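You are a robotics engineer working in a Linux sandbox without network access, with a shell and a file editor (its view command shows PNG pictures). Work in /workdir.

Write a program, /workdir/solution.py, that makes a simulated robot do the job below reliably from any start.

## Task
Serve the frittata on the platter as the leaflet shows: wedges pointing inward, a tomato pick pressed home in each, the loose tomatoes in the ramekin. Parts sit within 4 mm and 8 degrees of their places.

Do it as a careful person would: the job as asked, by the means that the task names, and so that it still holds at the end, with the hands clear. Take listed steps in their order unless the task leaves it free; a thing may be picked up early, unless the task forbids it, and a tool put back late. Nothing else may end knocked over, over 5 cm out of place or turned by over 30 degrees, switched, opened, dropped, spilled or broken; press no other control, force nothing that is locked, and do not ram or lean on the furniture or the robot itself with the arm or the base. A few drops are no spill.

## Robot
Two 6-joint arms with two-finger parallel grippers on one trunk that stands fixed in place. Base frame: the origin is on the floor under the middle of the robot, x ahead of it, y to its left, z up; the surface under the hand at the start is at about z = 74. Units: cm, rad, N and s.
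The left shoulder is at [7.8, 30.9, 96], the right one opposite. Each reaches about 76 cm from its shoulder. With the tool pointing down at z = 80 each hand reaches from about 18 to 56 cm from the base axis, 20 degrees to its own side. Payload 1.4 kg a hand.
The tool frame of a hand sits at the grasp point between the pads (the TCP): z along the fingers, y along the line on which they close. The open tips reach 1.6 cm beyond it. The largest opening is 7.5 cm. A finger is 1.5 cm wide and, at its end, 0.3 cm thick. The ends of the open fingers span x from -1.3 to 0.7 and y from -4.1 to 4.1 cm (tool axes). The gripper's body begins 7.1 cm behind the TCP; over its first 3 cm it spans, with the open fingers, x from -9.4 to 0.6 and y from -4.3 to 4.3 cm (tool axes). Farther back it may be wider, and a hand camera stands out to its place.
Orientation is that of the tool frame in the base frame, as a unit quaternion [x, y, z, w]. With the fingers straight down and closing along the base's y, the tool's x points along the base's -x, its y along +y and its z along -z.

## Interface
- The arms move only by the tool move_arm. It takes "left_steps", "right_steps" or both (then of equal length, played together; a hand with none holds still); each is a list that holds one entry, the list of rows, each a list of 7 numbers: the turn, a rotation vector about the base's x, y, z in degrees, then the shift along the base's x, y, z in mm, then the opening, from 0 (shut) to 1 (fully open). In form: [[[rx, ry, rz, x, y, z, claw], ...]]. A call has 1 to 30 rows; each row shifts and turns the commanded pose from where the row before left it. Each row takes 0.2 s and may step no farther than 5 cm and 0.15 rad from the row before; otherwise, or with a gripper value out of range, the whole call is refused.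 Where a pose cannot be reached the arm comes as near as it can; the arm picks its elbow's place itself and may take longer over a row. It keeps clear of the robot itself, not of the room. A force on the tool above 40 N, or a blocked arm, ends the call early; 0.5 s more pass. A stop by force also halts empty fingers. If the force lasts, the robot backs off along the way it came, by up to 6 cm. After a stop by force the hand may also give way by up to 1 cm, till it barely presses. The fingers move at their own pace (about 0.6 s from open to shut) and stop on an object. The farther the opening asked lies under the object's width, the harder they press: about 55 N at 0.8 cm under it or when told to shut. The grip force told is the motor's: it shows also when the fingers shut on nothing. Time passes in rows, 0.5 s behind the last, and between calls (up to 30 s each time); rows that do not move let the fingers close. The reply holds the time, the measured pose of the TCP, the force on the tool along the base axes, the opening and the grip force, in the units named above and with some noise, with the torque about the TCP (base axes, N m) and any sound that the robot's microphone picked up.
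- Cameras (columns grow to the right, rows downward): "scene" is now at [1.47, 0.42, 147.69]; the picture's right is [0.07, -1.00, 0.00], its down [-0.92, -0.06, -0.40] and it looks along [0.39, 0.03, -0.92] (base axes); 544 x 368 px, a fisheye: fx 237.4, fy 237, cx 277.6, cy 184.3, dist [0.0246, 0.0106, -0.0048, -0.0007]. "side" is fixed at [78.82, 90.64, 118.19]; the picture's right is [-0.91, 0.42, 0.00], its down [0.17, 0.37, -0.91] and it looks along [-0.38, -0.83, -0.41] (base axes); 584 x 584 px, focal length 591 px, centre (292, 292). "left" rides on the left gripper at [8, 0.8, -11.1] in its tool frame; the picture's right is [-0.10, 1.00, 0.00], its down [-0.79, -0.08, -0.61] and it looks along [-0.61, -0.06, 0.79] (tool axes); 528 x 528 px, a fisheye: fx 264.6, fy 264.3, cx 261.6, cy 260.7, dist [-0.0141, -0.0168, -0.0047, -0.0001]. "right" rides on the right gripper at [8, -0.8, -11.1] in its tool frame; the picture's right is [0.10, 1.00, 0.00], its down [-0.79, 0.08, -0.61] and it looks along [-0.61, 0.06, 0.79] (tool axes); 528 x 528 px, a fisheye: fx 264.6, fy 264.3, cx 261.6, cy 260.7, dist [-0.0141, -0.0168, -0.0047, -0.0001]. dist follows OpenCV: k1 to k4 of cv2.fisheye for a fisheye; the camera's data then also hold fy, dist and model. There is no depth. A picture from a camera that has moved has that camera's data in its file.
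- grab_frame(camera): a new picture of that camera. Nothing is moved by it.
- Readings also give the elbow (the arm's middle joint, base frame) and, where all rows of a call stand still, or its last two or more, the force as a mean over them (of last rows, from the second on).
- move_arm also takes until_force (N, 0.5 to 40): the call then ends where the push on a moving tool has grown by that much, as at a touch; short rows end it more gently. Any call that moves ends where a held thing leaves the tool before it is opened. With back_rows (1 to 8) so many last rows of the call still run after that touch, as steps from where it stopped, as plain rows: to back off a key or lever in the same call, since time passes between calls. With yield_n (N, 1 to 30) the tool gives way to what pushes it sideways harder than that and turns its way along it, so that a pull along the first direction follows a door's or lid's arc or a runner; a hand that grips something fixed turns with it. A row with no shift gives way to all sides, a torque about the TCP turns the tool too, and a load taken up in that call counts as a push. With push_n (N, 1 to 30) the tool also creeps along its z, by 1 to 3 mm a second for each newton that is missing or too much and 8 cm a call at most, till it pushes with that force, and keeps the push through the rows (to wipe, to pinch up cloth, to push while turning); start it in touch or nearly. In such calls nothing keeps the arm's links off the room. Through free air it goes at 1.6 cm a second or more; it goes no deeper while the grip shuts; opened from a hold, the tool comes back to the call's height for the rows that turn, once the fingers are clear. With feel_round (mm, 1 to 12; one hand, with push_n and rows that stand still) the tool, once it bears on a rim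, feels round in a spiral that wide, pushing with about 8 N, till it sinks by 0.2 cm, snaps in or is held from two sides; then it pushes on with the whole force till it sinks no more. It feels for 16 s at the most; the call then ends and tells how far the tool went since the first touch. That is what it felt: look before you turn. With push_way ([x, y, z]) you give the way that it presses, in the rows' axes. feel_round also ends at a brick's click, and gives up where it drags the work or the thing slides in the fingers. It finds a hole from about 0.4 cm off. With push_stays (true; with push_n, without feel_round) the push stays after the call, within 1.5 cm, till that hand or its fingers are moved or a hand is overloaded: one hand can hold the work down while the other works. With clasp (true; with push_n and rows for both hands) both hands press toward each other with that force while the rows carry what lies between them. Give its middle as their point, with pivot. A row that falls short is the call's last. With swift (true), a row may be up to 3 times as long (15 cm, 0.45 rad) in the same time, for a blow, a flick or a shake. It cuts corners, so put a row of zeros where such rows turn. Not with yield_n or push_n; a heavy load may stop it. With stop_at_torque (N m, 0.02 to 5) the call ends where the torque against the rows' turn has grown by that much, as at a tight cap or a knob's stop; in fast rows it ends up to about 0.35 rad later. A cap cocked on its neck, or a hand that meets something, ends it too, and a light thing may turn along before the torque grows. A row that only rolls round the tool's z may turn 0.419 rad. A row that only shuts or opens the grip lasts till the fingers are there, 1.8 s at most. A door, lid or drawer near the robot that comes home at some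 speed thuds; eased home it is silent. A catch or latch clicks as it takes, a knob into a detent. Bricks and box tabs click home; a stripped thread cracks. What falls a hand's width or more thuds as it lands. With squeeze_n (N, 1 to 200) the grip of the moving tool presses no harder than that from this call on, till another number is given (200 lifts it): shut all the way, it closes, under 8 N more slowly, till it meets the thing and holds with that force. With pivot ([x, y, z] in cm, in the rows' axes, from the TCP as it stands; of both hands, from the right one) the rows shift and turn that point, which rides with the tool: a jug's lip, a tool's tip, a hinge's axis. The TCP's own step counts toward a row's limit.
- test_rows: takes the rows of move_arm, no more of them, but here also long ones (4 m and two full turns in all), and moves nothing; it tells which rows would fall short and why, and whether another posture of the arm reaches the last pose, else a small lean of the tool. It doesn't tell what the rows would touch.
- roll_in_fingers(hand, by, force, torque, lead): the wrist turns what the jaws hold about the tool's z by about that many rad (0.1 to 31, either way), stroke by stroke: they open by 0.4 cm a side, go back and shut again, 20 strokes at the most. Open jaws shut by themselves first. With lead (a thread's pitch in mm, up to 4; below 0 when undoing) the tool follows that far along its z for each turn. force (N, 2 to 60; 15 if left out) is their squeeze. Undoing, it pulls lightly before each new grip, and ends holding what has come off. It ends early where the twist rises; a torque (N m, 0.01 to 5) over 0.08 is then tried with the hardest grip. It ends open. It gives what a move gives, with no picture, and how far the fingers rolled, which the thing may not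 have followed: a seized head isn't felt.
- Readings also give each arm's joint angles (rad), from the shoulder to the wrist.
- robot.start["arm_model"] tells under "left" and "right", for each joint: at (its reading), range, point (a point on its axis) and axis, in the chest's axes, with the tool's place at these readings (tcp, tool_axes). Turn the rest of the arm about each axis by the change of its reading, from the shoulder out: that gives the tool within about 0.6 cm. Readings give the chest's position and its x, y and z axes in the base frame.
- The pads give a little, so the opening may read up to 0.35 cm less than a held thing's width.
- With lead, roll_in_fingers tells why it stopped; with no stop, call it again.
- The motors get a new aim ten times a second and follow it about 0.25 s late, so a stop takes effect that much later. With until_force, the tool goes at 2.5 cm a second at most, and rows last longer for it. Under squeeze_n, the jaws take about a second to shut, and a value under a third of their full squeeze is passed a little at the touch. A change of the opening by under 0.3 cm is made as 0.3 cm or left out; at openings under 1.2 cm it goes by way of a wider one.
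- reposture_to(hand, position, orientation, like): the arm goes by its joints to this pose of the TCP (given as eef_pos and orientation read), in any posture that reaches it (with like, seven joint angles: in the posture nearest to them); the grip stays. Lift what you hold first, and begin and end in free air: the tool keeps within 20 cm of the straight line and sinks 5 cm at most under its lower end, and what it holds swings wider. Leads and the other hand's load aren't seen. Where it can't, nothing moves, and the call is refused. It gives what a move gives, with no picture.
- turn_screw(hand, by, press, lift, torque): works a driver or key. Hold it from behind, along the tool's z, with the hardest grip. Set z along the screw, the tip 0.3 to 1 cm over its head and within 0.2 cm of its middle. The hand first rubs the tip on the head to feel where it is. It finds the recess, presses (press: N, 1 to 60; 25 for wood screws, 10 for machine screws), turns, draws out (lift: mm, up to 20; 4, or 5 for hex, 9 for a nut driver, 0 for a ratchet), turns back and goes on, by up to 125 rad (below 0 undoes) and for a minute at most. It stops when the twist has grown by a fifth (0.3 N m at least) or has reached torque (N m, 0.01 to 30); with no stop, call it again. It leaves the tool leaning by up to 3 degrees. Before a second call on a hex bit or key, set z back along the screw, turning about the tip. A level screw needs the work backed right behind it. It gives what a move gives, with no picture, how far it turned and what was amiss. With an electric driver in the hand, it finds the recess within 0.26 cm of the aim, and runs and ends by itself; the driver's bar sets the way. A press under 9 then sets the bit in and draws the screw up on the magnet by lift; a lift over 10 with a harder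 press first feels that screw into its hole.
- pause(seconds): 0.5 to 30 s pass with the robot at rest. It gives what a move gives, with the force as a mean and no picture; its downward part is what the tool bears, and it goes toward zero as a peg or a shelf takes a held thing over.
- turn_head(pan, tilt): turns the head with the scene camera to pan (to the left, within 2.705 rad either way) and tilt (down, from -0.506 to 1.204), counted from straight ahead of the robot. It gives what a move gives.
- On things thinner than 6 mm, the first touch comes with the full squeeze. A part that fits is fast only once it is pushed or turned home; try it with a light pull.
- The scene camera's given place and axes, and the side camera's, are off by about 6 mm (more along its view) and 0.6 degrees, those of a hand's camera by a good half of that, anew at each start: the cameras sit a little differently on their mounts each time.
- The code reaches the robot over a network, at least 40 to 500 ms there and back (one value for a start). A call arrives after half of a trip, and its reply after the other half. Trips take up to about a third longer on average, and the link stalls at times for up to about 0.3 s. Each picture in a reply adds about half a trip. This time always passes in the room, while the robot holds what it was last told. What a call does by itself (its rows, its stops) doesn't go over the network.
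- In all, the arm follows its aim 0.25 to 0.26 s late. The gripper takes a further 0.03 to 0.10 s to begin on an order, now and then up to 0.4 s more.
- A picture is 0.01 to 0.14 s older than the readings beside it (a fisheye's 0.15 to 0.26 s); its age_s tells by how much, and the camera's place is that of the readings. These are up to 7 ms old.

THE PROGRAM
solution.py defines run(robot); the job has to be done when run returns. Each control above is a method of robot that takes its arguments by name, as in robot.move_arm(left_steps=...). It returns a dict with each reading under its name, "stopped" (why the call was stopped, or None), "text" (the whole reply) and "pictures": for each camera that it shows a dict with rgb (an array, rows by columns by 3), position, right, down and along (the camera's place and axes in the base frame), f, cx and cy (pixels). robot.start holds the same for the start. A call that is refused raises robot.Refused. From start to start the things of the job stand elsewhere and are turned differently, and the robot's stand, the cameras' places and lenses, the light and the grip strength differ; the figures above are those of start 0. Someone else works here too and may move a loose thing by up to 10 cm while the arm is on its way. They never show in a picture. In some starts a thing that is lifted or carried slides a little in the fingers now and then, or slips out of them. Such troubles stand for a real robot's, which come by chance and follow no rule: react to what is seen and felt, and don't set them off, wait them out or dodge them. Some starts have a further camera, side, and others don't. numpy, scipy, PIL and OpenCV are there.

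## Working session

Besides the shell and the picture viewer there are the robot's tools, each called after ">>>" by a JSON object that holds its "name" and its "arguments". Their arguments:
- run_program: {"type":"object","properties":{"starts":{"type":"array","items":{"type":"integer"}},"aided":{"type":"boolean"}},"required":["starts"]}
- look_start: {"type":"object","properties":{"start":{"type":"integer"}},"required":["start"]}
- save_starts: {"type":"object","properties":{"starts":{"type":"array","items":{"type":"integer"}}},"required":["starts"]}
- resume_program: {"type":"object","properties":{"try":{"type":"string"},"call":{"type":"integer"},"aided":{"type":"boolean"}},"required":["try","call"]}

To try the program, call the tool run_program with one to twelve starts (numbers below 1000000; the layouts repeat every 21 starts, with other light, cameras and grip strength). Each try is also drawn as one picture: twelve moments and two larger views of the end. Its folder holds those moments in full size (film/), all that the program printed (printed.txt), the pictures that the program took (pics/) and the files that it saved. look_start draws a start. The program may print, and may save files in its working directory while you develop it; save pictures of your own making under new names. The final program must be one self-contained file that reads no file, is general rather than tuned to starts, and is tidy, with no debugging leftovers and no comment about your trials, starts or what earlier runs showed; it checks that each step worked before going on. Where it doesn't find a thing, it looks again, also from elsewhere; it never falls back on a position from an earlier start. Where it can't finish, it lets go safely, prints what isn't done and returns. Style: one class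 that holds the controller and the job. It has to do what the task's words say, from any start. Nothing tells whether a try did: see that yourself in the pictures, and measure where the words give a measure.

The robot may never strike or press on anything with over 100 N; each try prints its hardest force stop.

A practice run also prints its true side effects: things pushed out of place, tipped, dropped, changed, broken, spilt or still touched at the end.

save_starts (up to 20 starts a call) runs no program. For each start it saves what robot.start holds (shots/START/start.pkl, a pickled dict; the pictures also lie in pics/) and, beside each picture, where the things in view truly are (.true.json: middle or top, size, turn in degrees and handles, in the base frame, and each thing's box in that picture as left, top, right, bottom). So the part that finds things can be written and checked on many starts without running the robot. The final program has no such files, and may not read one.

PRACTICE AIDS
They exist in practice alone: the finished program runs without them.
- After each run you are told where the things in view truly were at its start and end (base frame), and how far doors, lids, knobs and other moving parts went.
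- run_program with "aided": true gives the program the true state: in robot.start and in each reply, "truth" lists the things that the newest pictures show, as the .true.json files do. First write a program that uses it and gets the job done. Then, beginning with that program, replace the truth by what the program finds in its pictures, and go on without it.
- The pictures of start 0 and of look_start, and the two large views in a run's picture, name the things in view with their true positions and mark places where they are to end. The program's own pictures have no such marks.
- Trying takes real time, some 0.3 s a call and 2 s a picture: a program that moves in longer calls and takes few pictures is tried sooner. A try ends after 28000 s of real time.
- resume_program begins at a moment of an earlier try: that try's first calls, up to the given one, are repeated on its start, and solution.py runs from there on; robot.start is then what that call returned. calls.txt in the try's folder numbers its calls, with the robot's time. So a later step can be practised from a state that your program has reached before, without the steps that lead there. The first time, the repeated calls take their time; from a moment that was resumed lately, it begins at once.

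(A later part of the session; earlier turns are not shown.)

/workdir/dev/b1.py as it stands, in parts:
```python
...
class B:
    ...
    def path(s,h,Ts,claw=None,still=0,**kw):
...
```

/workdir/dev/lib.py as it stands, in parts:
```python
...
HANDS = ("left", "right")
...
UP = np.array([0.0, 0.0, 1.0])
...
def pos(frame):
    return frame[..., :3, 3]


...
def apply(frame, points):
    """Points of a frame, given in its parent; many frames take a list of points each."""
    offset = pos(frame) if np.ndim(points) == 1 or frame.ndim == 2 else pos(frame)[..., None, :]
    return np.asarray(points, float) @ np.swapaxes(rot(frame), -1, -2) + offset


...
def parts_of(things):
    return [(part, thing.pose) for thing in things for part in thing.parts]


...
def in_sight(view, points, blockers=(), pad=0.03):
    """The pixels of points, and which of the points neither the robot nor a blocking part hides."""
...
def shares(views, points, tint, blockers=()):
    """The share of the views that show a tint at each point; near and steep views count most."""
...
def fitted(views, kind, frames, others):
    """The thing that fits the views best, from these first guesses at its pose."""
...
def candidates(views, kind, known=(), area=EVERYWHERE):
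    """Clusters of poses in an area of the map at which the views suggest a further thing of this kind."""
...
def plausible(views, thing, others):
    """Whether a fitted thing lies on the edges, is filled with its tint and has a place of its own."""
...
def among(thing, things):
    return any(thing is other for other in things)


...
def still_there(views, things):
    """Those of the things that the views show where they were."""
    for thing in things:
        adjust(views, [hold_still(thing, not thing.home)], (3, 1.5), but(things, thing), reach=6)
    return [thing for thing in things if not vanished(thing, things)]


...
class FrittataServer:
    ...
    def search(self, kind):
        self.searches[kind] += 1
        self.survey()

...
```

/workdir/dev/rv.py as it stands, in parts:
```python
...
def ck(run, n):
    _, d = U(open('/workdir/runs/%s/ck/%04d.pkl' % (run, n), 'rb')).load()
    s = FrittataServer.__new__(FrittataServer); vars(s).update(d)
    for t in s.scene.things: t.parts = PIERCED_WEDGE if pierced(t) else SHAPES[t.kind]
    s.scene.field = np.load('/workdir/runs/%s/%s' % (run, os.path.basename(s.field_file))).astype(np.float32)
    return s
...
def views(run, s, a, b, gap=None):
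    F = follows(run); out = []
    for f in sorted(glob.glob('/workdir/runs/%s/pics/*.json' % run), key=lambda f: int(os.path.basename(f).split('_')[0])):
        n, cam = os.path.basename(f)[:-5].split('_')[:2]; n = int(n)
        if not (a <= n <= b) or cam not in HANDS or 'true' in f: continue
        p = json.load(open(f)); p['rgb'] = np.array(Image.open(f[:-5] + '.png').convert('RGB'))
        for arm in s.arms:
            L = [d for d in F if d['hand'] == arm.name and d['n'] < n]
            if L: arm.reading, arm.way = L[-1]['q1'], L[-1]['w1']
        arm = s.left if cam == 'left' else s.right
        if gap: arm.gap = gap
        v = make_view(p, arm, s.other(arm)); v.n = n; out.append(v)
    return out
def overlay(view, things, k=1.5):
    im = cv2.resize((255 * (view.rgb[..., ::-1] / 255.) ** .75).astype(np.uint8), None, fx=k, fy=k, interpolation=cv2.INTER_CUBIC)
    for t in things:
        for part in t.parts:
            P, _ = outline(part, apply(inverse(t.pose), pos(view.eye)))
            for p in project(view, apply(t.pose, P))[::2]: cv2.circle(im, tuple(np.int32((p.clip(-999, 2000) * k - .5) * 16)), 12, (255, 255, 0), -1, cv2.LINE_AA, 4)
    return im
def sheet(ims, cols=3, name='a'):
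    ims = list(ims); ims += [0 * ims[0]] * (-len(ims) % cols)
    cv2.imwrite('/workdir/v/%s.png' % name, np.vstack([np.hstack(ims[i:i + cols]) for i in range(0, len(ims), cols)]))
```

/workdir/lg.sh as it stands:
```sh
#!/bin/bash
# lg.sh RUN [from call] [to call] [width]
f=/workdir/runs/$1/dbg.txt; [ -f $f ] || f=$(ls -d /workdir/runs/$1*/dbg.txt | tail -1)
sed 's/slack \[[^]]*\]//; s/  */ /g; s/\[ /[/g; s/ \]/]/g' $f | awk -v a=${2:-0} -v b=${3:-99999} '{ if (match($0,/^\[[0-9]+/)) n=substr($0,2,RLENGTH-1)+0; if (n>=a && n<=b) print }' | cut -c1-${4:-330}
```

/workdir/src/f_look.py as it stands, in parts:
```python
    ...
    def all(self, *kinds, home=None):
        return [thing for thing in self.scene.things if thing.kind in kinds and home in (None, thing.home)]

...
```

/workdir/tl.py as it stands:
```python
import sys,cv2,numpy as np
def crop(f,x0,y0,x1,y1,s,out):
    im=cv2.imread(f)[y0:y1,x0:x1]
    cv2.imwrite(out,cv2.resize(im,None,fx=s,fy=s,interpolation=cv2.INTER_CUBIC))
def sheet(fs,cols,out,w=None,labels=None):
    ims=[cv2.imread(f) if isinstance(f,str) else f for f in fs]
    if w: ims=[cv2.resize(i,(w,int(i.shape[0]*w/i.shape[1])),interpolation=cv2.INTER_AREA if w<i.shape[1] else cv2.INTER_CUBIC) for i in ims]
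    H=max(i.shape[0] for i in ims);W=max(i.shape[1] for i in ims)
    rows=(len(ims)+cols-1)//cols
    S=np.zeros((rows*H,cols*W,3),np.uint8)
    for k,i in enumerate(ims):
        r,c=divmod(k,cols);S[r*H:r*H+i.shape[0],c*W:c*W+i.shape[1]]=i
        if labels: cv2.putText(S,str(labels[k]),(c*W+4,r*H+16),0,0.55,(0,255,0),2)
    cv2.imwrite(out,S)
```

```bash
cd /workdir/dev; ls ../runs/050_start19/pics | wc -l; ls ../runs/050_start19/pics | sed -n '1,400p' | grep png | tr '\n' ' '; sed -n '56,72p' ../runs/050_start19/calls.txt; cat ../runs/050_start19/pics/005_left.json; head -40 off.py
```

```text
602
000_left.png 000_right.png 000_scene.png 000_side.png 005_left.png 008_left.png 011_left.png 013_left.png 017_left.png 019_left.png 022_left.png 025_left.png 028_left.png 031_left.png 034_left.png 038_right.png 041_right.png 044_right.png 047_right.png 049_right.png 052_right.png 055_right.png 057_right.png 060_right.png 062_right.png 065_right.png 069_left.png 076_left.png 081_left.png 083_left.png 085_left.png 088_left.png 090_left.png 096_left.png 099_left.png 1000_right.png 1004_right.png 1008_right.png 1015_right.png 1019_right.png 101_left.png 1023_right.png 1028_right.png 1029_left.png 1035_right.png 1036_left.png 103_left.png 1040_right.png 1042_right.png 1052_right.png 1058_right.png 1060_right.png 1062_right.png 1064_right.png 1068_right.png 106_left.png 1070_scene.png 108_left.png 110_left.png 113_left.png 115_left.png 117_left.png 120_left.png 124_right.png 126_right.png 128_right.png 131_right.png 133_right.png 135_right.png 137_right.png 140_right.png 142_right.png 144_right.png 146_right.png 152_right.png 156_right.png 161_right.png 167_right.png 170_right.png 174_right.png 177_right.png 185_right.png 188_left.png 207_left.png 209_left.png 227_left.png 231_right.png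 233_right.png 236_right.png 245_right.png 250_right.png 252_right.png 262_right.png 264_right.png 268_right.png 274_right.png 277_right.png 286_right.png 289_right.png 291_right.png 298_right.png 302_right.png 309_right.png 311_right.png 313_right.png 317_right.png 321_right.png 323_right.png 329_right.png 332_right.png 338_right.png 341_right.png 343_right.png 349_right.png 351_right.png 356_right.png 359_right.png 361_right.png 366_right.png 368_right.png 373_right.png 378_right.png 380_right.png 386_right.png 389_left.png 398_left.png 402_left.png 404_left.png 410_left.png 412_left.png 414_left.png 421_left.png 424_left.png 426_left.png 432_left.png 434_left.png 436_left.png 445_left.png 448_left.png 450_left.png 457_left.png 459_left.png 461_left.png 470_left.png 474_left.png 476_left.png 483_left.png 485_left.png 488_left.png 495_left.png 498_left.png 500_left.png 502_left.png 505_left.png 507_left.png 512_left.png 514_left.png 517_left.png 519_left.png 521_left.png 523_left.png 525_left.png 527_left.png 529_left.png 531_left.png 533_left.png 536_right.png 538_right.png 540_right.png 543_right.png 545_right.png 547_right.png 549_right.png 551_right.png 553_right.png 555_right.png 557_right.png 563_left.png 565_left.png 567_left.png 569_left.png 571_left.png 573_left.png 575_left.png 577_left.png 579_left.png 581_left.png 583_left.png 586_right.png 589_right.png 591_right.png 593_right.png 595_right.png 597_right.png 599_right.png 601_right.png 603_right.png 605_right.png 607_right.png 613_left.png 56 182.2 s grab_frame
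57 185.6 s move_arm
58 189.3 s move_arm
59 192.7 s move_arm
60 193.1 s grab_frame
61 197.1 s move_arm
62 197.5 s grab_frame
63 202.2 s move_arm
64 202.6 s grab_frame
65 209.9 s move_arm
66 210.3 s grab_frame
67 216.5 s move_arm
68 216.9 s grab_frame
69 227.2 s move_arm
70 229.7 s move_arm
71 232.2 s move_arm
72 235.3 s move_arm
{"position": [27.34, 44.07, 101.53], "right": [-0.0754, 0.9932, 0.0878], "down": [0.6875, -0.0119, 0.7261], "along": [0.7222, 0.1151, -0.6819], "f": 264.6, "cx": 261.6, "cy": 260.7, "fy": 264.3, "dist": [-0.0141, -0.0168, -0.0047, -0.0001], "model": "fisheye", "age_s": 0.176}import sys,glob,pickle,json,time,copy; sys.path.insert(0,'/workdir'); sys.path.insert(0,'/workdir/dev')
from lib import *
from tl import sheet
np.set_printoptions(precision=2,suppress=True,linewidth=200)
def load(n):
    f=sorted(glob.glob(f'/workdir/runs/01[2-5]_start{n}/log.pkl'))[-1]; D=pickle.load(open(f,'rb'))
    arms=[read_arm(D['start'],h) for h in HANDS]; views=[]; truth=[]
    for d in D['log']:
        for a,st in zip(arms,d['arms']): vars(a).update({k:st[k] for k in('seat','reading','way','gap')})
        i=HANDS.index(d['hand']); views.append(make_view(d['pic'],arms[i],arms[1-i])); truth+=d.get('truth') or []
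    for f in glob.glob(f'/workdir/shots/{n}/pics/*.true.json'): truth+=json.load(open(f))['things']
    T=[]
    for t in truth:
        if not any(norm(np.array(t['centre'])-u['centre'])<1 and t['name']==u['name'] for u in T): T.append(t)
    return D,arms,views,T
def gam(rgb): return (255*(np.clip(rgb[...,::-1],0,255)/255.)**.75).astype(np.uint8)
def ortho(views,z=0,res=.15,med=True,box=(16,90,-64,70)):
    P=np.stack(np.meshgrid(np.arange(box[1],box[0],-res),np.arange(box[3],box[2],-res),[TABLE+z],indexing='ij'),-1)[:,:,0]; S=0;W=1e-9
    for v in views:
        px,seen=in_sight(v,P); d=P-pos(v.eye); w=(seen*(-d[...,2]/norm(d)**3*1e3)**2)[...,None]; S=S+w*sample(v.rgb,px); W=W+w
    return gam(S/W)
def draw(v,things=(),sight=(),k=2,mask=True):
    im=cv2.resize(gam(v.rgb),None,fx=k,fy=k,interpolation=cv2.INTER_CUBIC)
    if mask:
        m=cv2.resize((v.depth<1e3).astype(np.uint8),im.shape[1::-1],interpolation=0); im[cv2.morphologyEx(m,cv2.MORPH_GRADIENT,np.ones((2,2)))>0]=(255,0,255)
    for part,T in parts_of(things):
        P,_=outline(part,apply(inverse(T),pos(v.eye))); cv2.polylines(im,[np.int32((project(v,apply(T,P)).clip(-2000,2000)*k-.5)*16)],True,(255,255,0),1,cv2.LINE_AA,4)
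    for *_,s in sight:
        if s.view is v:
            for g,st,e in zip(s.pixels,s.strength,misses(s)[0]): cv2.circle(im,tuple(np.int32((g*k-.5)*16)),20,(0,255,0) if st>.08 and abs(e)<1.2 else (0,0,255),-1,cv2.LINE_AA,4)
    return im

def topview(views,things,z=1.9,res=.12,box=(16,86,-60,56)):
    im=ortho(views,z,res,box=box)
    for t in things:
        for part in SHAPES[t.kind]:
            P=apply(t.pose,part.points); uv=np.c_[(box[3]-P[:,1]),(box[1]-P[:,0])]/res; cv2.polylines(im,[cv2.convexHull(np.int32(uv*16))],True,(255,255,0) if t.pose[2,2]>.98 or t.kind!='wedge' else (0,0,255),1,cv2.LINE_AA,4)
        cv2.putText(im,'%.2f'%t.match,(int((box[3]-t.pose[1,3])/res)+8,int((box[1]-t.pose[0,3])/res)-8),0,.4,(255,0,0),1,cv2.LINE_AA)
    return im
```

```bash
cd /workdir/dev; python - <<'E'
s=open('rv.py').read()
old=s[s.index("    for f in sorted(glob"):s.index("        p = json.load")]
new='''    G = [int(l.split()[0]) for l in open('/workdir/runs/%s/calls.txt' % run) if 'grab_frame' in l]
    files = sorted([f for f in glob.glob('/workdir/runs/%s/pics/*.json' % run) if 'true' not in f and not os.path.basename(f).startswith('000_')], key=lambda f: int(os.path.basename(f).split('_')[0]))
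    assert len(G) == len(files), (len(G), len(files))
    for n, f in zip(G, files):
        cam = os.path.basename(f)[:-5].split('_')[1]
        if not (a <= n <= b) or cam not in HANDS: continue
'''
open('rv.py','w').write(s.replace(old,new))
E
cat > m1.py <<'E'
from rv import *
run,c,a,b=sys.argv[1],*map(int,sys.argv[2:5])
s=ck(run,c); V=views(run,s,a,b)
print([v.n for v in V], [(t.kind,pos(t.pose)) for t in s.lost])
sheet([overlay(v,s.scene.things,1.2) for v in V])
E
python m1.py 050_start19 58 59 68
```

```text
[60, 62, 64, 66, 68] [('wedge', array([39.43, 26.82, 79.57]))]
```

View /workdir/v/a.png

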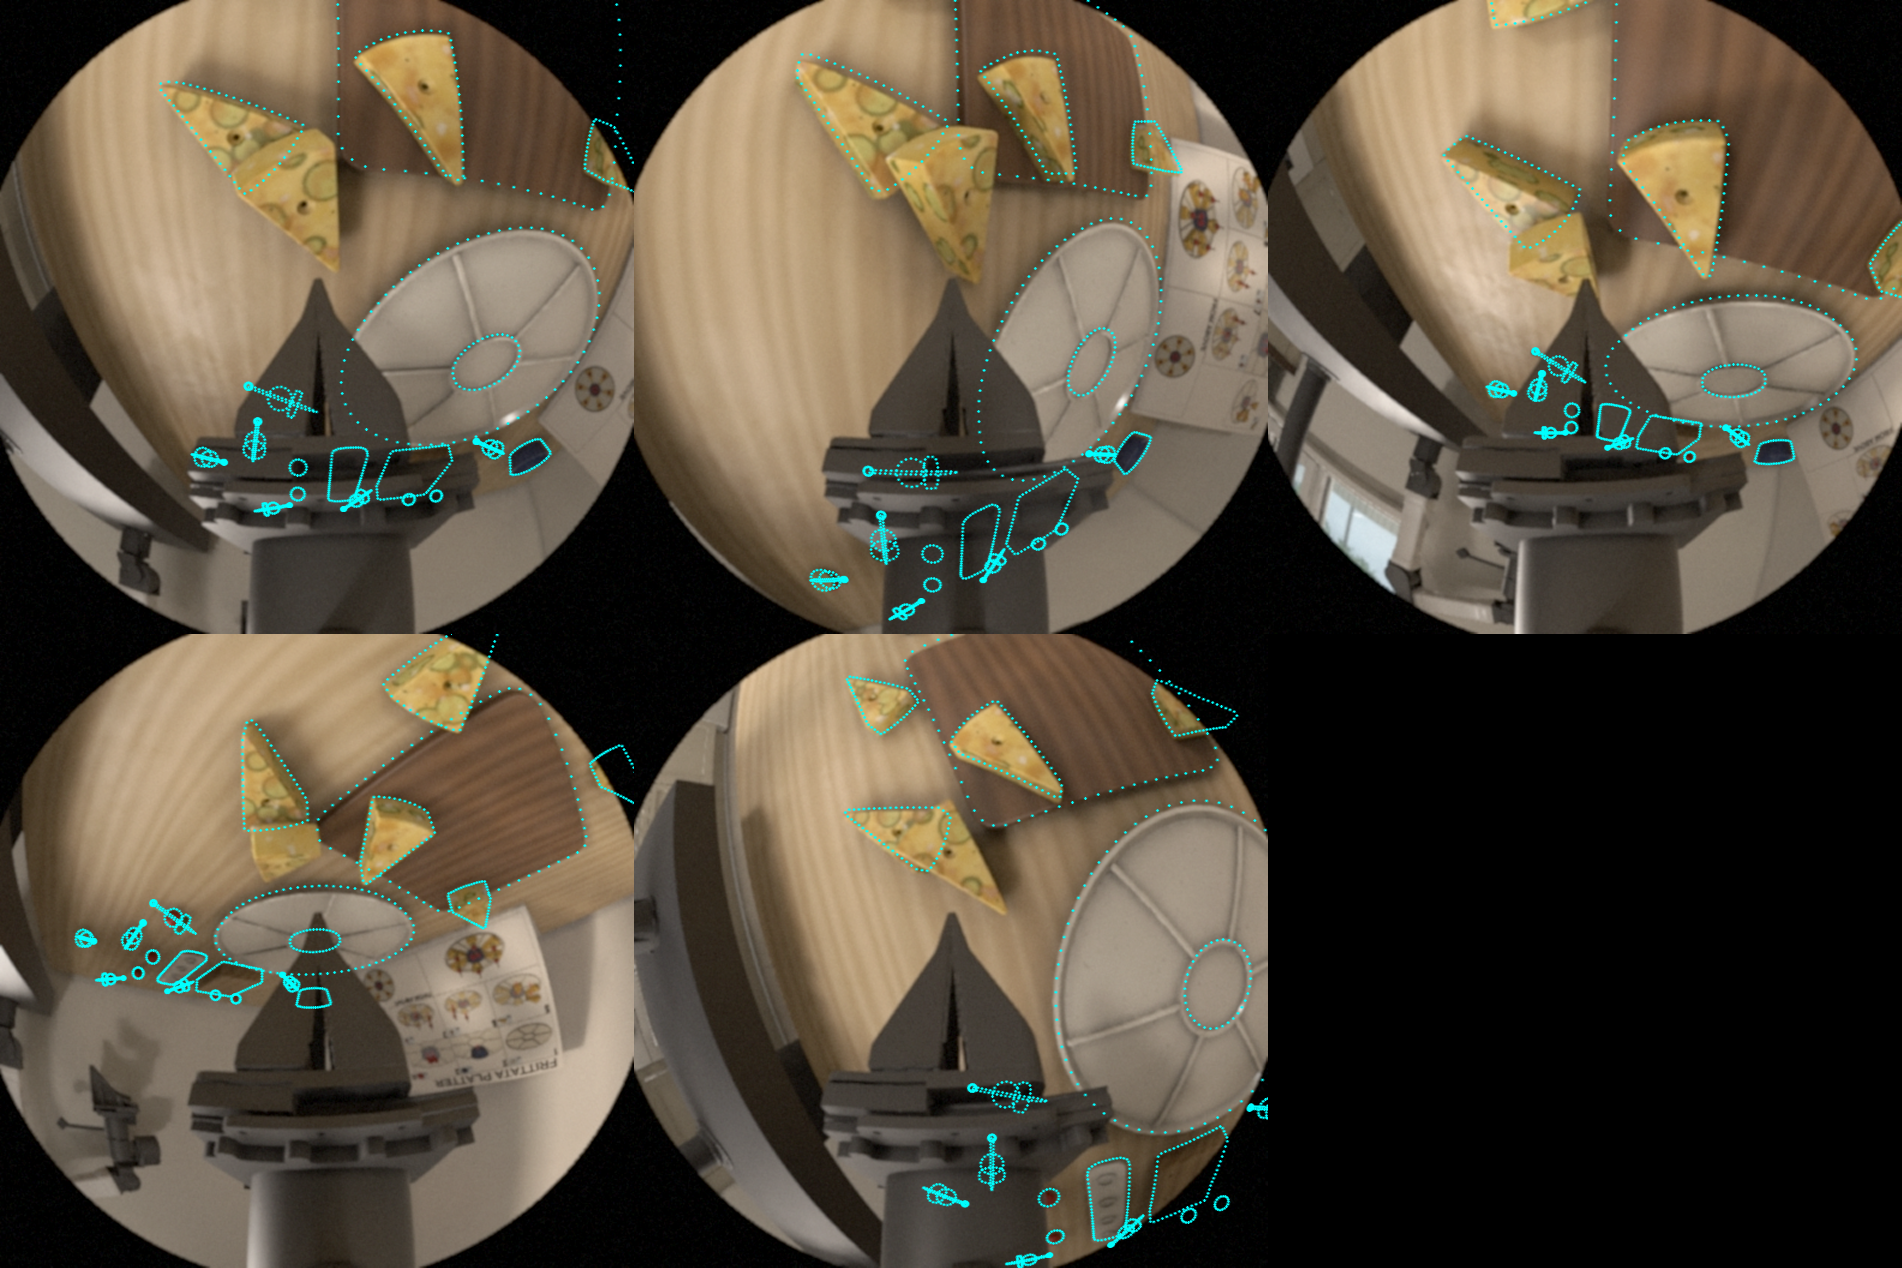

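```bash
cd /workdir/dev; python m1.py 050_start19 443 444 454
```

```text
[445, 447, 449, 452, 454] [('wedge', array([35.55,  1.14, 80.74]))]
```

View /workdir/v/a.png

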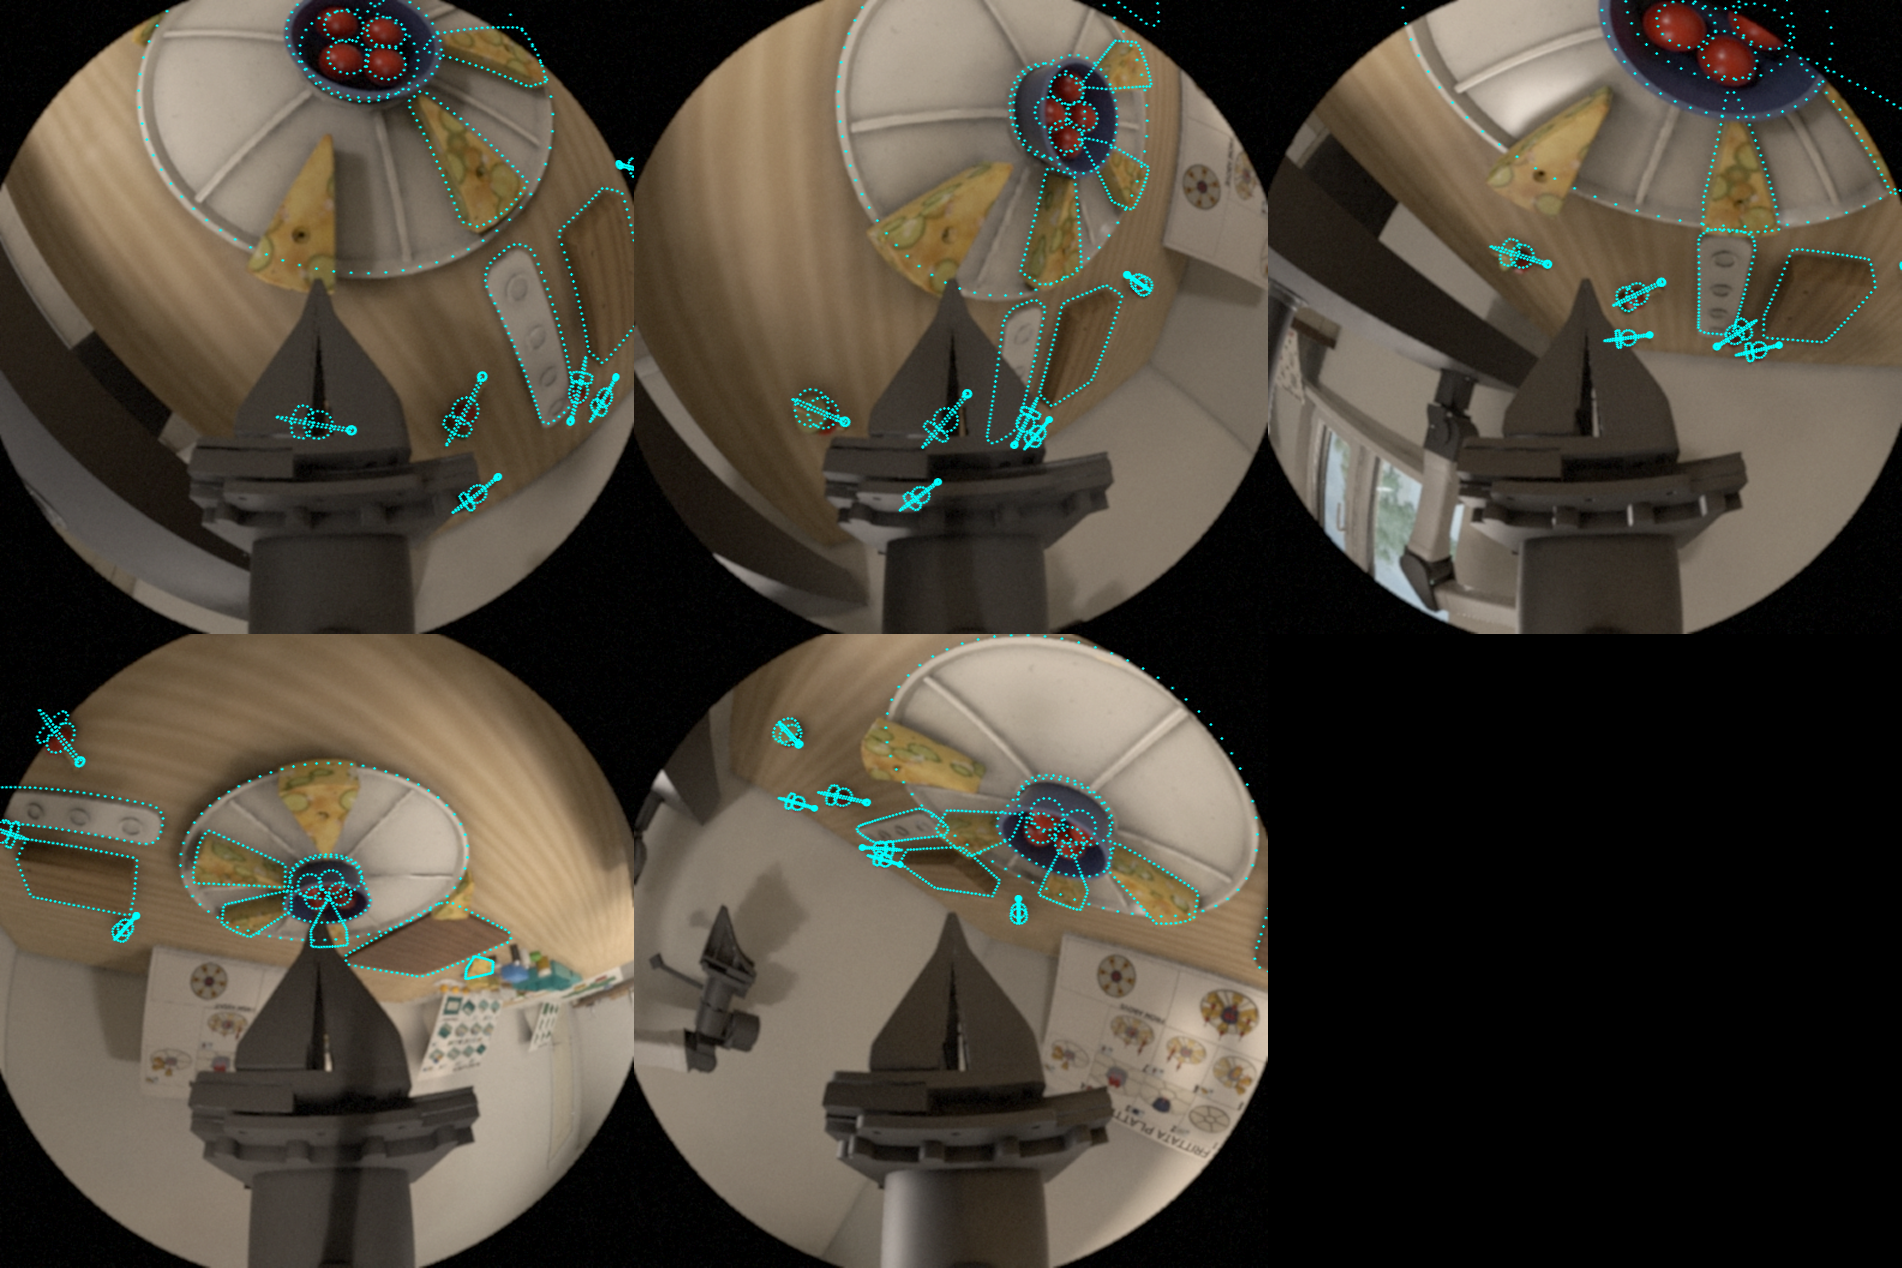

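```bash
cd /workdir; ./lg.sh 050_start5 610 662 300; cat runs/050_start5/printed.txt | tail -20 | cut -c1-300
```

```text
[613 1533s] INSPECT wedge d [0.1 -0.06 -0.26 -0.07 0.09 -0.03] m0.79/307 local [0.12 -0.08 -0.01] 0 platter [42.42 1.34 74.] 0.4 elev [71, 58]
[613 1533s] STEP 26 {'ramekin': 1, 'tomato': 4, 'wedge': 5, 'pick': 0} 4 real 1563
[613 1533s] TAKE right pick [66.25 -22.9 75.18] gap 4.0 cost 3.2 ybt [-52. 0. 53.] at [-0. 0. 0.] 
[618 1548s] INSPECT pick d [3.01 -2.81 -0.99 -0.09 0.02 -0.] m0.92/131 local [23.57 -24.38 1.19] 119 platter [42.42 1.34 74.] 0.4 elev [58, 48]
[618 1548s] STEP 27 {'ramekin': 1, 'tomato': 4, 'wedge': 6, 'pick': 0} 4 real 1575
[618 1548s] TAKE right pick [66.15 -22.88 75.18] gap 4.0 cost 3.1 ybt [-52. 0. 53.] at [-0. -0. -0.] I
[621 1561s] obs r | pick [66.15 -22.88 75.18] 89.4 d[0. 0. 0. 0. 0. 0.] m0.92/38 true [48.6, -15.6, 75.2] -111.0/96
[623 1567s] settle r 2 [-0.12 -0.01 -0.53]
[624 1570s] settle r 1 [0.07 0.08 -0.07]
[625 1571s] fingers 2.26 (2.42, 11.1)
[626 1571s] obs r | pick [66.32 -23.1 75.19] 96.6 d[-4.49 1.49 1.89 0.17 -0.23 0.01] m0.64/25 true [48.6, -15.6, 75.2] -111.0/96
[627 1574s] line lack [0. 0.05 -0.12] [-2.3, -2.4, -0.3]
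[627 1574s] PIVOT
[627 1574s] PARK
[632 1590s] SIGHT [0.05 0.07 1.07] b157->159 y0.03 at [44.12 -12.06 86.9] tilt 150 true [48.6, -15.6, 75.2] -111.0/96 hs [0.83 0.35 0.3 0.18 0.35 -0.02]
[637 1605s] fingers 0.00 21 (2.32, 17.8)
[639 1605s] SIGHT [-0. 0.13 1.1] b159->159 y0.04 at [46.4 -14.87 86.64] tilt 149 true [48.6, -15.6, 75.2] -111.0/96 hs [0. 0. 0. 0. 0. 0.]
[641 1608s] fingers 0.00 3 (2.38, 6.7)
 TEXT 644 left hand out of reach, approached as far as the arm can: row 2 (row 2: the arm would meet the other arm; short by 1.4 cm and 0.017 rad)
 TEXT 644 stopped in row 3 (left hand): the force on the tool passed its limit at 40 N (the readings are from after the stop) (hand on the other arm); the commanded pose is now the measured one
[644 1618s] PRINT trying again: stopped in row 3 (left hand): the force on the tool passed its limit at 40 N (the readings are from after the stop) (hand on the other arm); the commanded pose is now the measured one
[644 1618s] STEP 28 {'ramekin': 1, 'tomato': 4, 'wedge': 6, 'pick': 0} 4 real 1646
[644 1618s] RECOVER
[644 1618s] LAY_ASIDE
[644 1618s] SET_DOWN
[644 1618s] release [35. -40. 76.98] -165.2 gap 4.2 cost 8.7
[644 1618s] PARK
[648 1632s] obs r | HELD [-0.01 0.14 1.09] at [34.18 -39.73 81.47] d[0.01 0. -0.02 -0.01 0.01 -0.] m0.96/28 b159 true [48.6, -15.6, 75.2] -111.0/96
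[648 1632s] release [35. -40. 76.98] -165.2 gap 4.2 cost 8.0
[649 1636s] line lack [0.44 -0.16 0.35] [1.9, 0.1, -1.8]
[650 1638s] settle r 1 [0.1 -0.01 0.01]
[651 1641s] line lack [0.26 0.01 0.07] [-0.2, 0.4, -0.2]
[652 1644s] settle r 1 [0.13 -0.01 0.03]
[653 1645s] fingers 4.22 (4.22, 0.0)
[654 1648s] SEEK
[660 1660s] TAKE right pick [34.38 -39.84 75.19] gap 4.0 cost 0.1 ybt [-19. 0. 7.] at [-0. -0. 0.] 
trying again: the hand is not on the rim
trying again: stopped in row 13 (left hand): the held thing left the tool; the commanded pose is now the measured one
trying again: the wedge is not seen clearly
trying again: stopped in row 3 (left hand): the force on the tool passed its limit at 40 N (the readings are from after the stop) (hand on the other arm); the commanded pose is now the measured one
trying again: stopped in row 7 (left hand): the held thing left the tool; the commanded pose is now the measured one
trying again: the wedge is not where it was
not in place: tomato (4 of 4)
calls 1267 [1, 0, 6] 6 real 3513
```

```bash
cd /workdir; for r in runs/04[5-9]_* runs/050_*; do [ -f $r/dbg.txt ] && grep -E "PIVOT|SIGHT" $r/dbg.txt | sed 's/  */ /g; s/\[ /[/g' | python3 -c "
import sys,re
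o=[]
for l in sys.stdin:
    if 'PIVOT' in l: o.append([])
    else:
        m=re.search(r'b(-?\d+)->(-?\d+)',l); p=re.search(r' at \[(\S+) (\S+) (\S+?) ?\]',l); 
        if o: o[-1].append((int(m[2]),[float(x) for x in p.groups()]))
import math
for x in o:
    if x: print(x[0][0],[y[0] for y in x[1:]], ['%.1f'%math.dist(y[1],x[0][1]) for y in x[1:]],'$r')
"; done | sort -n | awk '{print}' | tail -45
```

```text
107 [41] ['0.0'] runs/049_start1
107 [41] ['0.1'] runs/049_start17
107 [41] ['0.1'] runs/050_start19
107 [41] ['0.1'] runs/050_start3
107 [45] ['0.1'] runs/049_start10
108 [36] ['0.1'] runs/050_start11
108 [37] ['0.1'] runs/049_start2
108 [38] ['0.0'] runs/050_start4
108 [38] ['0.1'] runs/049_start13
109 [40] ['0.0'] runs/049_start15
109 [41] ['0.1'] runs/050_start6
109 [46] ['0.1'] runs/049_start1
112 [39] ['0.1'] runs/050_start12
112 [41] ['0.1'] runs/050_start3
112 [43] ['0.1'] runs/049_start0
112 [48] ['0.1'] runs/049_start10
112 [50] ['0.1'] runs/050_start5
113 [38] ['0.1'] runs/049_start17
113 [40] ['0.1'] runs/050_start19
113 [41] ['0.1'] runs/050_start5
114 [37] ['0.1'] runs/050_start3
114 [39] ['0.1'] runs/050_start5
114 [39] ['0.1'] runs/050_start5
114 [40] ['0.1'] runs/050_start19
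114 [41] ['0.1'] runs/050_start12
114 [45] ['0.1'] runs/049_start0
115 [40] ['0.1'] runs/050_start6
115 [41] ['0.1'] runs/050_start4
115 [44] ['0.2'] runs/049_start2
116 [42] ['0.1'] runs/050_start4
116 [43] ['0.1'] runs/049_start15
116 [45] ['0.1'] runs/049_start13
117 [37] ['0.1'] runs/049_start1
117 [40] ['0.1'] runs/049_start13
123 [37] ['0.1'] runs/050_start11
124 [40] ['0.1'] runs/050_start11
127 [41] ['0.1'] runs/050_start7
129 [] [] runs/049_start0
131 [] [] runs/049_start10
135 [42] ['0.4'] runs/050_start11
137 [] [] runs/049_start10
144 [] [] runs/049_start0
146 [] [] runs/049_start0
146 [] [] runs/050_start11
159 [159] ['3.6'] runs/050_start5
```

```bash
cd /workdir; ./lg.sh 050_start5 700 975 250 | grep -v "settle\|PARK"; cd dev; python m1.py 050_start5 720 721 731
```

```text
[703 1762s] fingers 3.92 (3.92, 0.0)
[709 1777s] INSPECT wedge d [0.12 0.01 -0.17 0.16 -0.33 -0.01] m0.81/307 local [0.45 0.17 -0.03] 1 platter [42.45 1.33 74.] 0.3 elev [86, 56]
[709 1777s] STEP 29 {'ramekin': 1, 'tomato': 4, 'wedge': 5, 'pick': 0} 5 real 1804
[709 1777s] TAKE left wedge [42.67 -8.2 76.07] gap 5.9 cost 2.5 ybt [-89. -0. 38.] at [0.84 -0. 0.3] I
[712 1790s] obs l | wedge [42.67 -8.2 76.07] -89.0 d[0. 0. 0. 0. 0. 0.] m0.79/134 true [42.7, -8.3, 76.1] -88.0/0
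[716 1800s] fingers 3.64 (3.73, 6.7)
[718 1802s] fingers 0.00 14 (3.66, 12.8)
[719 1802s] obs l | wedge [42.84 -8.17 76.06] -95.5 d[-0.1 0. -6.49 0.17 0.03 -0.01] m0.89/70 true [42.7, -8.3, 76.1] -88.0/0
 TEXT 720 stopped in row 7 (left hand): the held thing left the tool; the commanded pose is now the measured one
[720 1806s] PRINT trying again: stopped in row 7 (left hand): the held thing left the tool; the commanded pose is now the measured one
[720 1806s] STEP 30 {'ramekin': 1, 'tomato': 4, 'wedge': 5, 'pick': 0} 4 real 1828
[720 1806s] RECOVER
[720 1806s] SEEK
[731 1842s] SURVEY
[780 1969s] SURVEY
[828 2117s] STEP 31 {'ramekin': 1, 'tomato': 0, 'wedge': 3, 'pick': 0} 3 real 2310
[828 2117s] SURVEY
[876 2264s] STEP 32 {'ramekin': 1, 'tomato': 0, 'wedge': 3, 'pick': 0} 3 real 2502
[876 2264s] TAKE left wedge [34.1 5.08 76.09] gap 5.9 cost 2.5 ybt [-42. -0. 0.] at [0.78 -0. 0.3] I
[879 2302s] obs l | wedge [34.1 5.08 76.09] 138.0 d[0. 0. 0. 0. 0. 0.] m0.82/155 true [34.2, 4.8, 76.1] 138.0/0
[883 2311s] fingers 3.64 (3.62, 0.1)
[884 2312s] fingers 4.12 (4.12, 0.1)
[885 2313s] fingers 3.44 (3.48, 2.4)
[887 2315s] fingers 0.00 14 (3.37, 10.3)
[888 2315s] obs l | wedge [34.28 5.21 76.09] 137.4 d[0.08 0.07 -0.62 0.18 0.12 -0.] m0.82/137 true [34.3, 5.0, 76.1] 137.0/0
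[889 2318s] SET_DOWN
[889 2318s] release [34.58 5.8 76.18] 150.6 gap 5.2 cost 0.1
[891 2321s] obs l | platter [42.48 1.34 74.05] 0.6 d[0. 0. 0. 0. 0. 0.] m0.97/86 true [42.5, 1.1, 74.8] -89.0/0 | HELD [-0.43 0.01 1.64] at [34. 6.13 77.37] d[0.15 -0.57 -0.74 0.3 0.02 0.19] m0.81/140 b-0 true [34.0, 5.9, 77.5] 151.0/1
[894 2328s] fingers 5.17 (5.16, 0.0)
[899 2338s] INSPECT wedge d [-0.13 -0.23 -0.35 0.06 0.02 0.01] m0.80/306 local [-0.01 -0.04 0.01] -0 platter [42.51 1.31 74.] 0.5 elev [87, 56]
[899 2338s] STEP 33 {'ramekin': 1, 'tomato': 0, 'wedge': 3, 'pick': 0} 3 real 2563
[899 2338s] SURVEY
[948 2462s] STEP 34 {'ramekin': 1, 'tomato': 0, 'wedge': 4, 'pick': 0} 3 real 2732
[948 2462s] TAKE left wedge [40.73 10.48 76.13] gap 6.4 cost 0.6 ybt [-79. 0. 38.] at [3.46 -0. 0.3] 
[952 2503s] INSPECT wedge d [-0.14 0.03 0.05 -0.01 0.06 -0.03] m0.82/200 local [0.22 1.6 0.] 10 platter [42.44 1.26 74.] 0.7 elev [87, 56]
[952 2503s] STEP 35 {'ramekin': 1, 'tomato': 0, 'wedge': 4, 'pick': 0} 4 real 2757
[952 2503s] TAKE left wedge [40.72 10.54 76.1] gap 6.4 cost 0.6 ybt [-79. -0. 42.] at [3.38 -0. 0.3] I
[954 2508s] obs l | wedge [40.72 10.54 76.1] 100.8 d[0. 0. 0. 0. 0. 0.] m0.74/100 true [40.7, 10.3, 76.1] 101.0/0
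[957 2515s] fingers 4.98 (5.03, 3.7)
[959 2517s] fingers 0.00 14 (4.9, 9.7)
[960 2517s] obs l | wedge [40.72 10.54 76.1] 100.8 d[0. 0. 0. 0. 0. 0.] m0.55/42 true [40.8, 10.3, 76.1] 100.0/0
[961 2520s] SET_DOWN
[961 2520s] release [42.33 10.34 76.1] 90.7 gap 6.7 cost 0.2
[963 2524s] obs l | platter [42.44 1.26 74.] 0.7 d[0. 0. 0. 0. 0. 0.] m0.96/81 true [42.5, 1.1, 74.8] -89.0/0 | HELD [-2.22 0. 3.59] at [42.26 11.8 80.29] d[-0.26 -0.17 -0.06 0.05 0.07 0.04] m0.79/78 b42 true [42.2, 11.6, 80.3] 90.0/1
[963 2524s] release [42.33 10.34 76.1] 90.7 gap 6.7 cost 0.0
[965 2527s] obs l | platter [42.44 1.26 74.] 0.7 d[0. 0. 0. 0. 0. 0.] m0.95/74 true [42.5, 1.1, 74.8] -89.0/0 | HELD [-2.23 0.03 3.58] at [42.27 10.8 77.53] d[-0.59 -0.13 -0.02 -0.01 0.03 -0.01] m0.78/78 b42 true [42.2, 10.6, 77.6] 90.0/1
[969 2536s] fingers 6.70 (6.7, 0.0)
[974 2547s] INSPECT wedge d [0.03 -0.02 -1.04 0.04 0.01 0.01] m0.81/200 local [0.03 -0.05 0.] -1 platter [42.44 1.24 74.] 0.7 elev [86, 58]
[974 2547s] STEP 36 {'ramekin': 1, 'tomato': 0, 'wedge': 4, 'pick': 0} 4 real 2798
[974 2547s] TAKE left wedge [23.81 37.83 75.31] gap 7.3 cost 0.2 ybt [-52. -0. -15.] at [3.15 0. -0.1] 
[723, 725, 727, 729, 731] [('wedge', array([42.91, -9.61, 80.89]))]
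```

View /workdir/v/a.png

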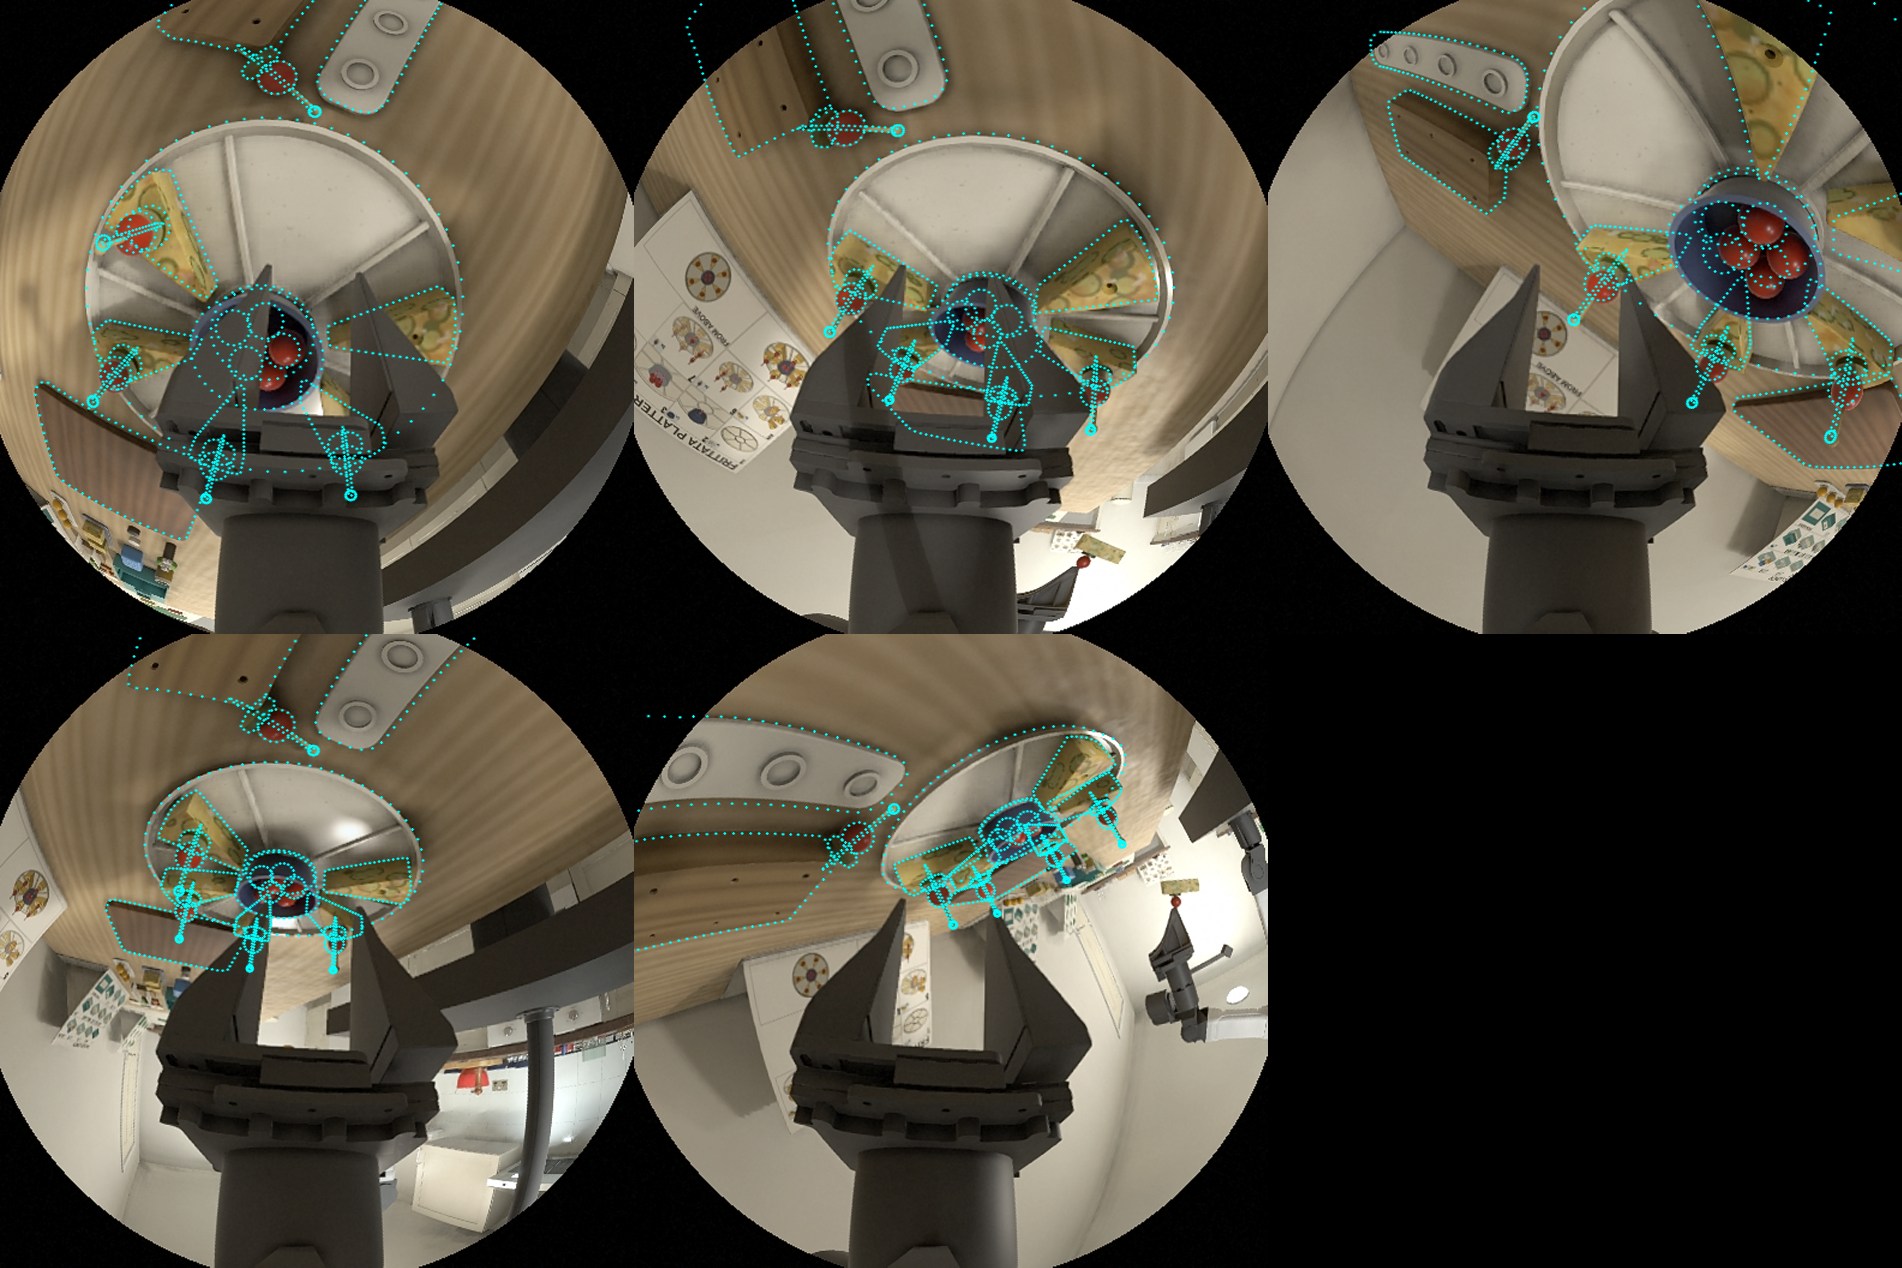

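```bash
cd /workdir/dev; cat > m2.py <<'E'
from rv import *
import time
run,c,a,b=sys.argv[1],*map(int,sys.argv[2:5])
s=ck(run,c); V=views(run,s,a,b); T=s.scene.things
print([v.n for v in V])
t0=time.time()
R=s.all('ramekin')[0]
for t in s.all('tomato'): print('before',pos(t.pose)-pos(R.pose))
keep=still_there(V,T)
for t in T: print(t.kind,pos(t.pose)-pos(R.pose),'%.2f/%d'%(t.match,t.due),among(t,keep))
print(time.time()-t0)
T=[t for t in keep if t.kind!='tomato']
for rivals in candidates(V,'tomato',T)[:8]:
    th=fitted(V,'tomato',rivals,T); part=th.parts[0]; inner = apply(th.pose, part.middle + 0.75 * (part.points - part.middle))
    print(pos(rivals[0])-pos(R.pose),pos(th.pose)-pos(R.pose),'%.2f/%d'%(th.match,th.due),th.sides,'%.2f'%shares(V, inner, part.tint, parts_of(T)).mean(),plausible(V,th,T))
ims=[]
for v in V:
    px,seen=in_sight(v,pos(R.pose)[None]+2*UP)
    if seen[0]:
        im=np.pad(overlay(v,s.all('tomato'),4),((150,150),(150,150),(0,0))); c=np.int32(px[0]*4); ims.append(im[c[1]:c[1]+300,c[0]:c[0]+300])
sheet(ims,6)
E
python m2.py 050_start19 443 457 503
```

```text
[459, 461, 463, 465, 467, 469, 471, 473, 475, 477, 479, 482, 484, 486, 488, 490, 492, 494, 496, 498, 500, 502]
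before [0.07 1.71 1.64]
before [ 1.91 -0.08  1.64]
before [-1.34 -0.31  1.64]
before [ 0.21 -1.85  1.64]
platter [-0.11 -0.02 -0.76] 0.61/1580 True
board [ 9.07 28.   -0.79] 0.68/1220 True
holder [ 10.3  -26.81  -0.82] 0.68/1811 True
tray [ -0.04 -28.16  -0.73] 0.63/1386 True
pick [ 21.89 -20.26   0.4 ] 0.66/1168 True
pick [-19.65 -20.02   0.42] 0.77/449 True
pick [-13.29 -42.84   0.4 ] 0.78/389 True
pick [  2.46 -35.97   0.93] 0.70/530 True
wedge [11.04 46.35  0.83] 0.77/852 True
pick [  7.09 -43.19   0.37] 0.62/767 True
pick [ -9.12 -27.36   0.38] 0.65/554 True
ramekin [0. 0. 0.] 0.69/936 True
tomato [-0.05  2.13  1.73] 0.56/344 True
tomato [1.68 0.01 1.73] 0.59/400 True
tomato [-1.7  -0.25  1.7 ] 0.34/351 False
tomato [ 0.1  -2.01  1.67] 0.47/337 True
wedge [ 7.89 -3.92  1.28] 0.73/1399 True
wedge [ 0.42 -8.94  1.36] 0.79/1275 True
wedge [7.3  5.15 1.22] 0.80/1192 True
2.623059034347534
[1.94 0.04 2.02] [1.64 0.06 1.86] 0.62/474 11 0.95 False
[1.94 0.44 2.02] [1.64 0.06 1.86] 0.61/474 11 0.95 False
[1.94 0.04 2.02] [1.64 0.06 1.86] 0.62/474 11 0.95 False
[-0.06 -1.96  2.82] [-0.   -1.92  1.92] 0.49/425 6 0.90 False
[  6.74 -42.76   2.82] [  7.05 -43.21   0.34] 0.76/138 8 0.00 False
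[  2.74 -35.96   3.62] [  2.47 -35.91   0.96] 0.86/104 6 0.00 False
[-13.26 -42.76   2.82] [-13.29 -42.8    0.47] 0.89/108 5 0.00 False
[-19.26 -20.36   2.82] [-19.69 -19.95   0.54] 0.80/87 4 0.00 False
```

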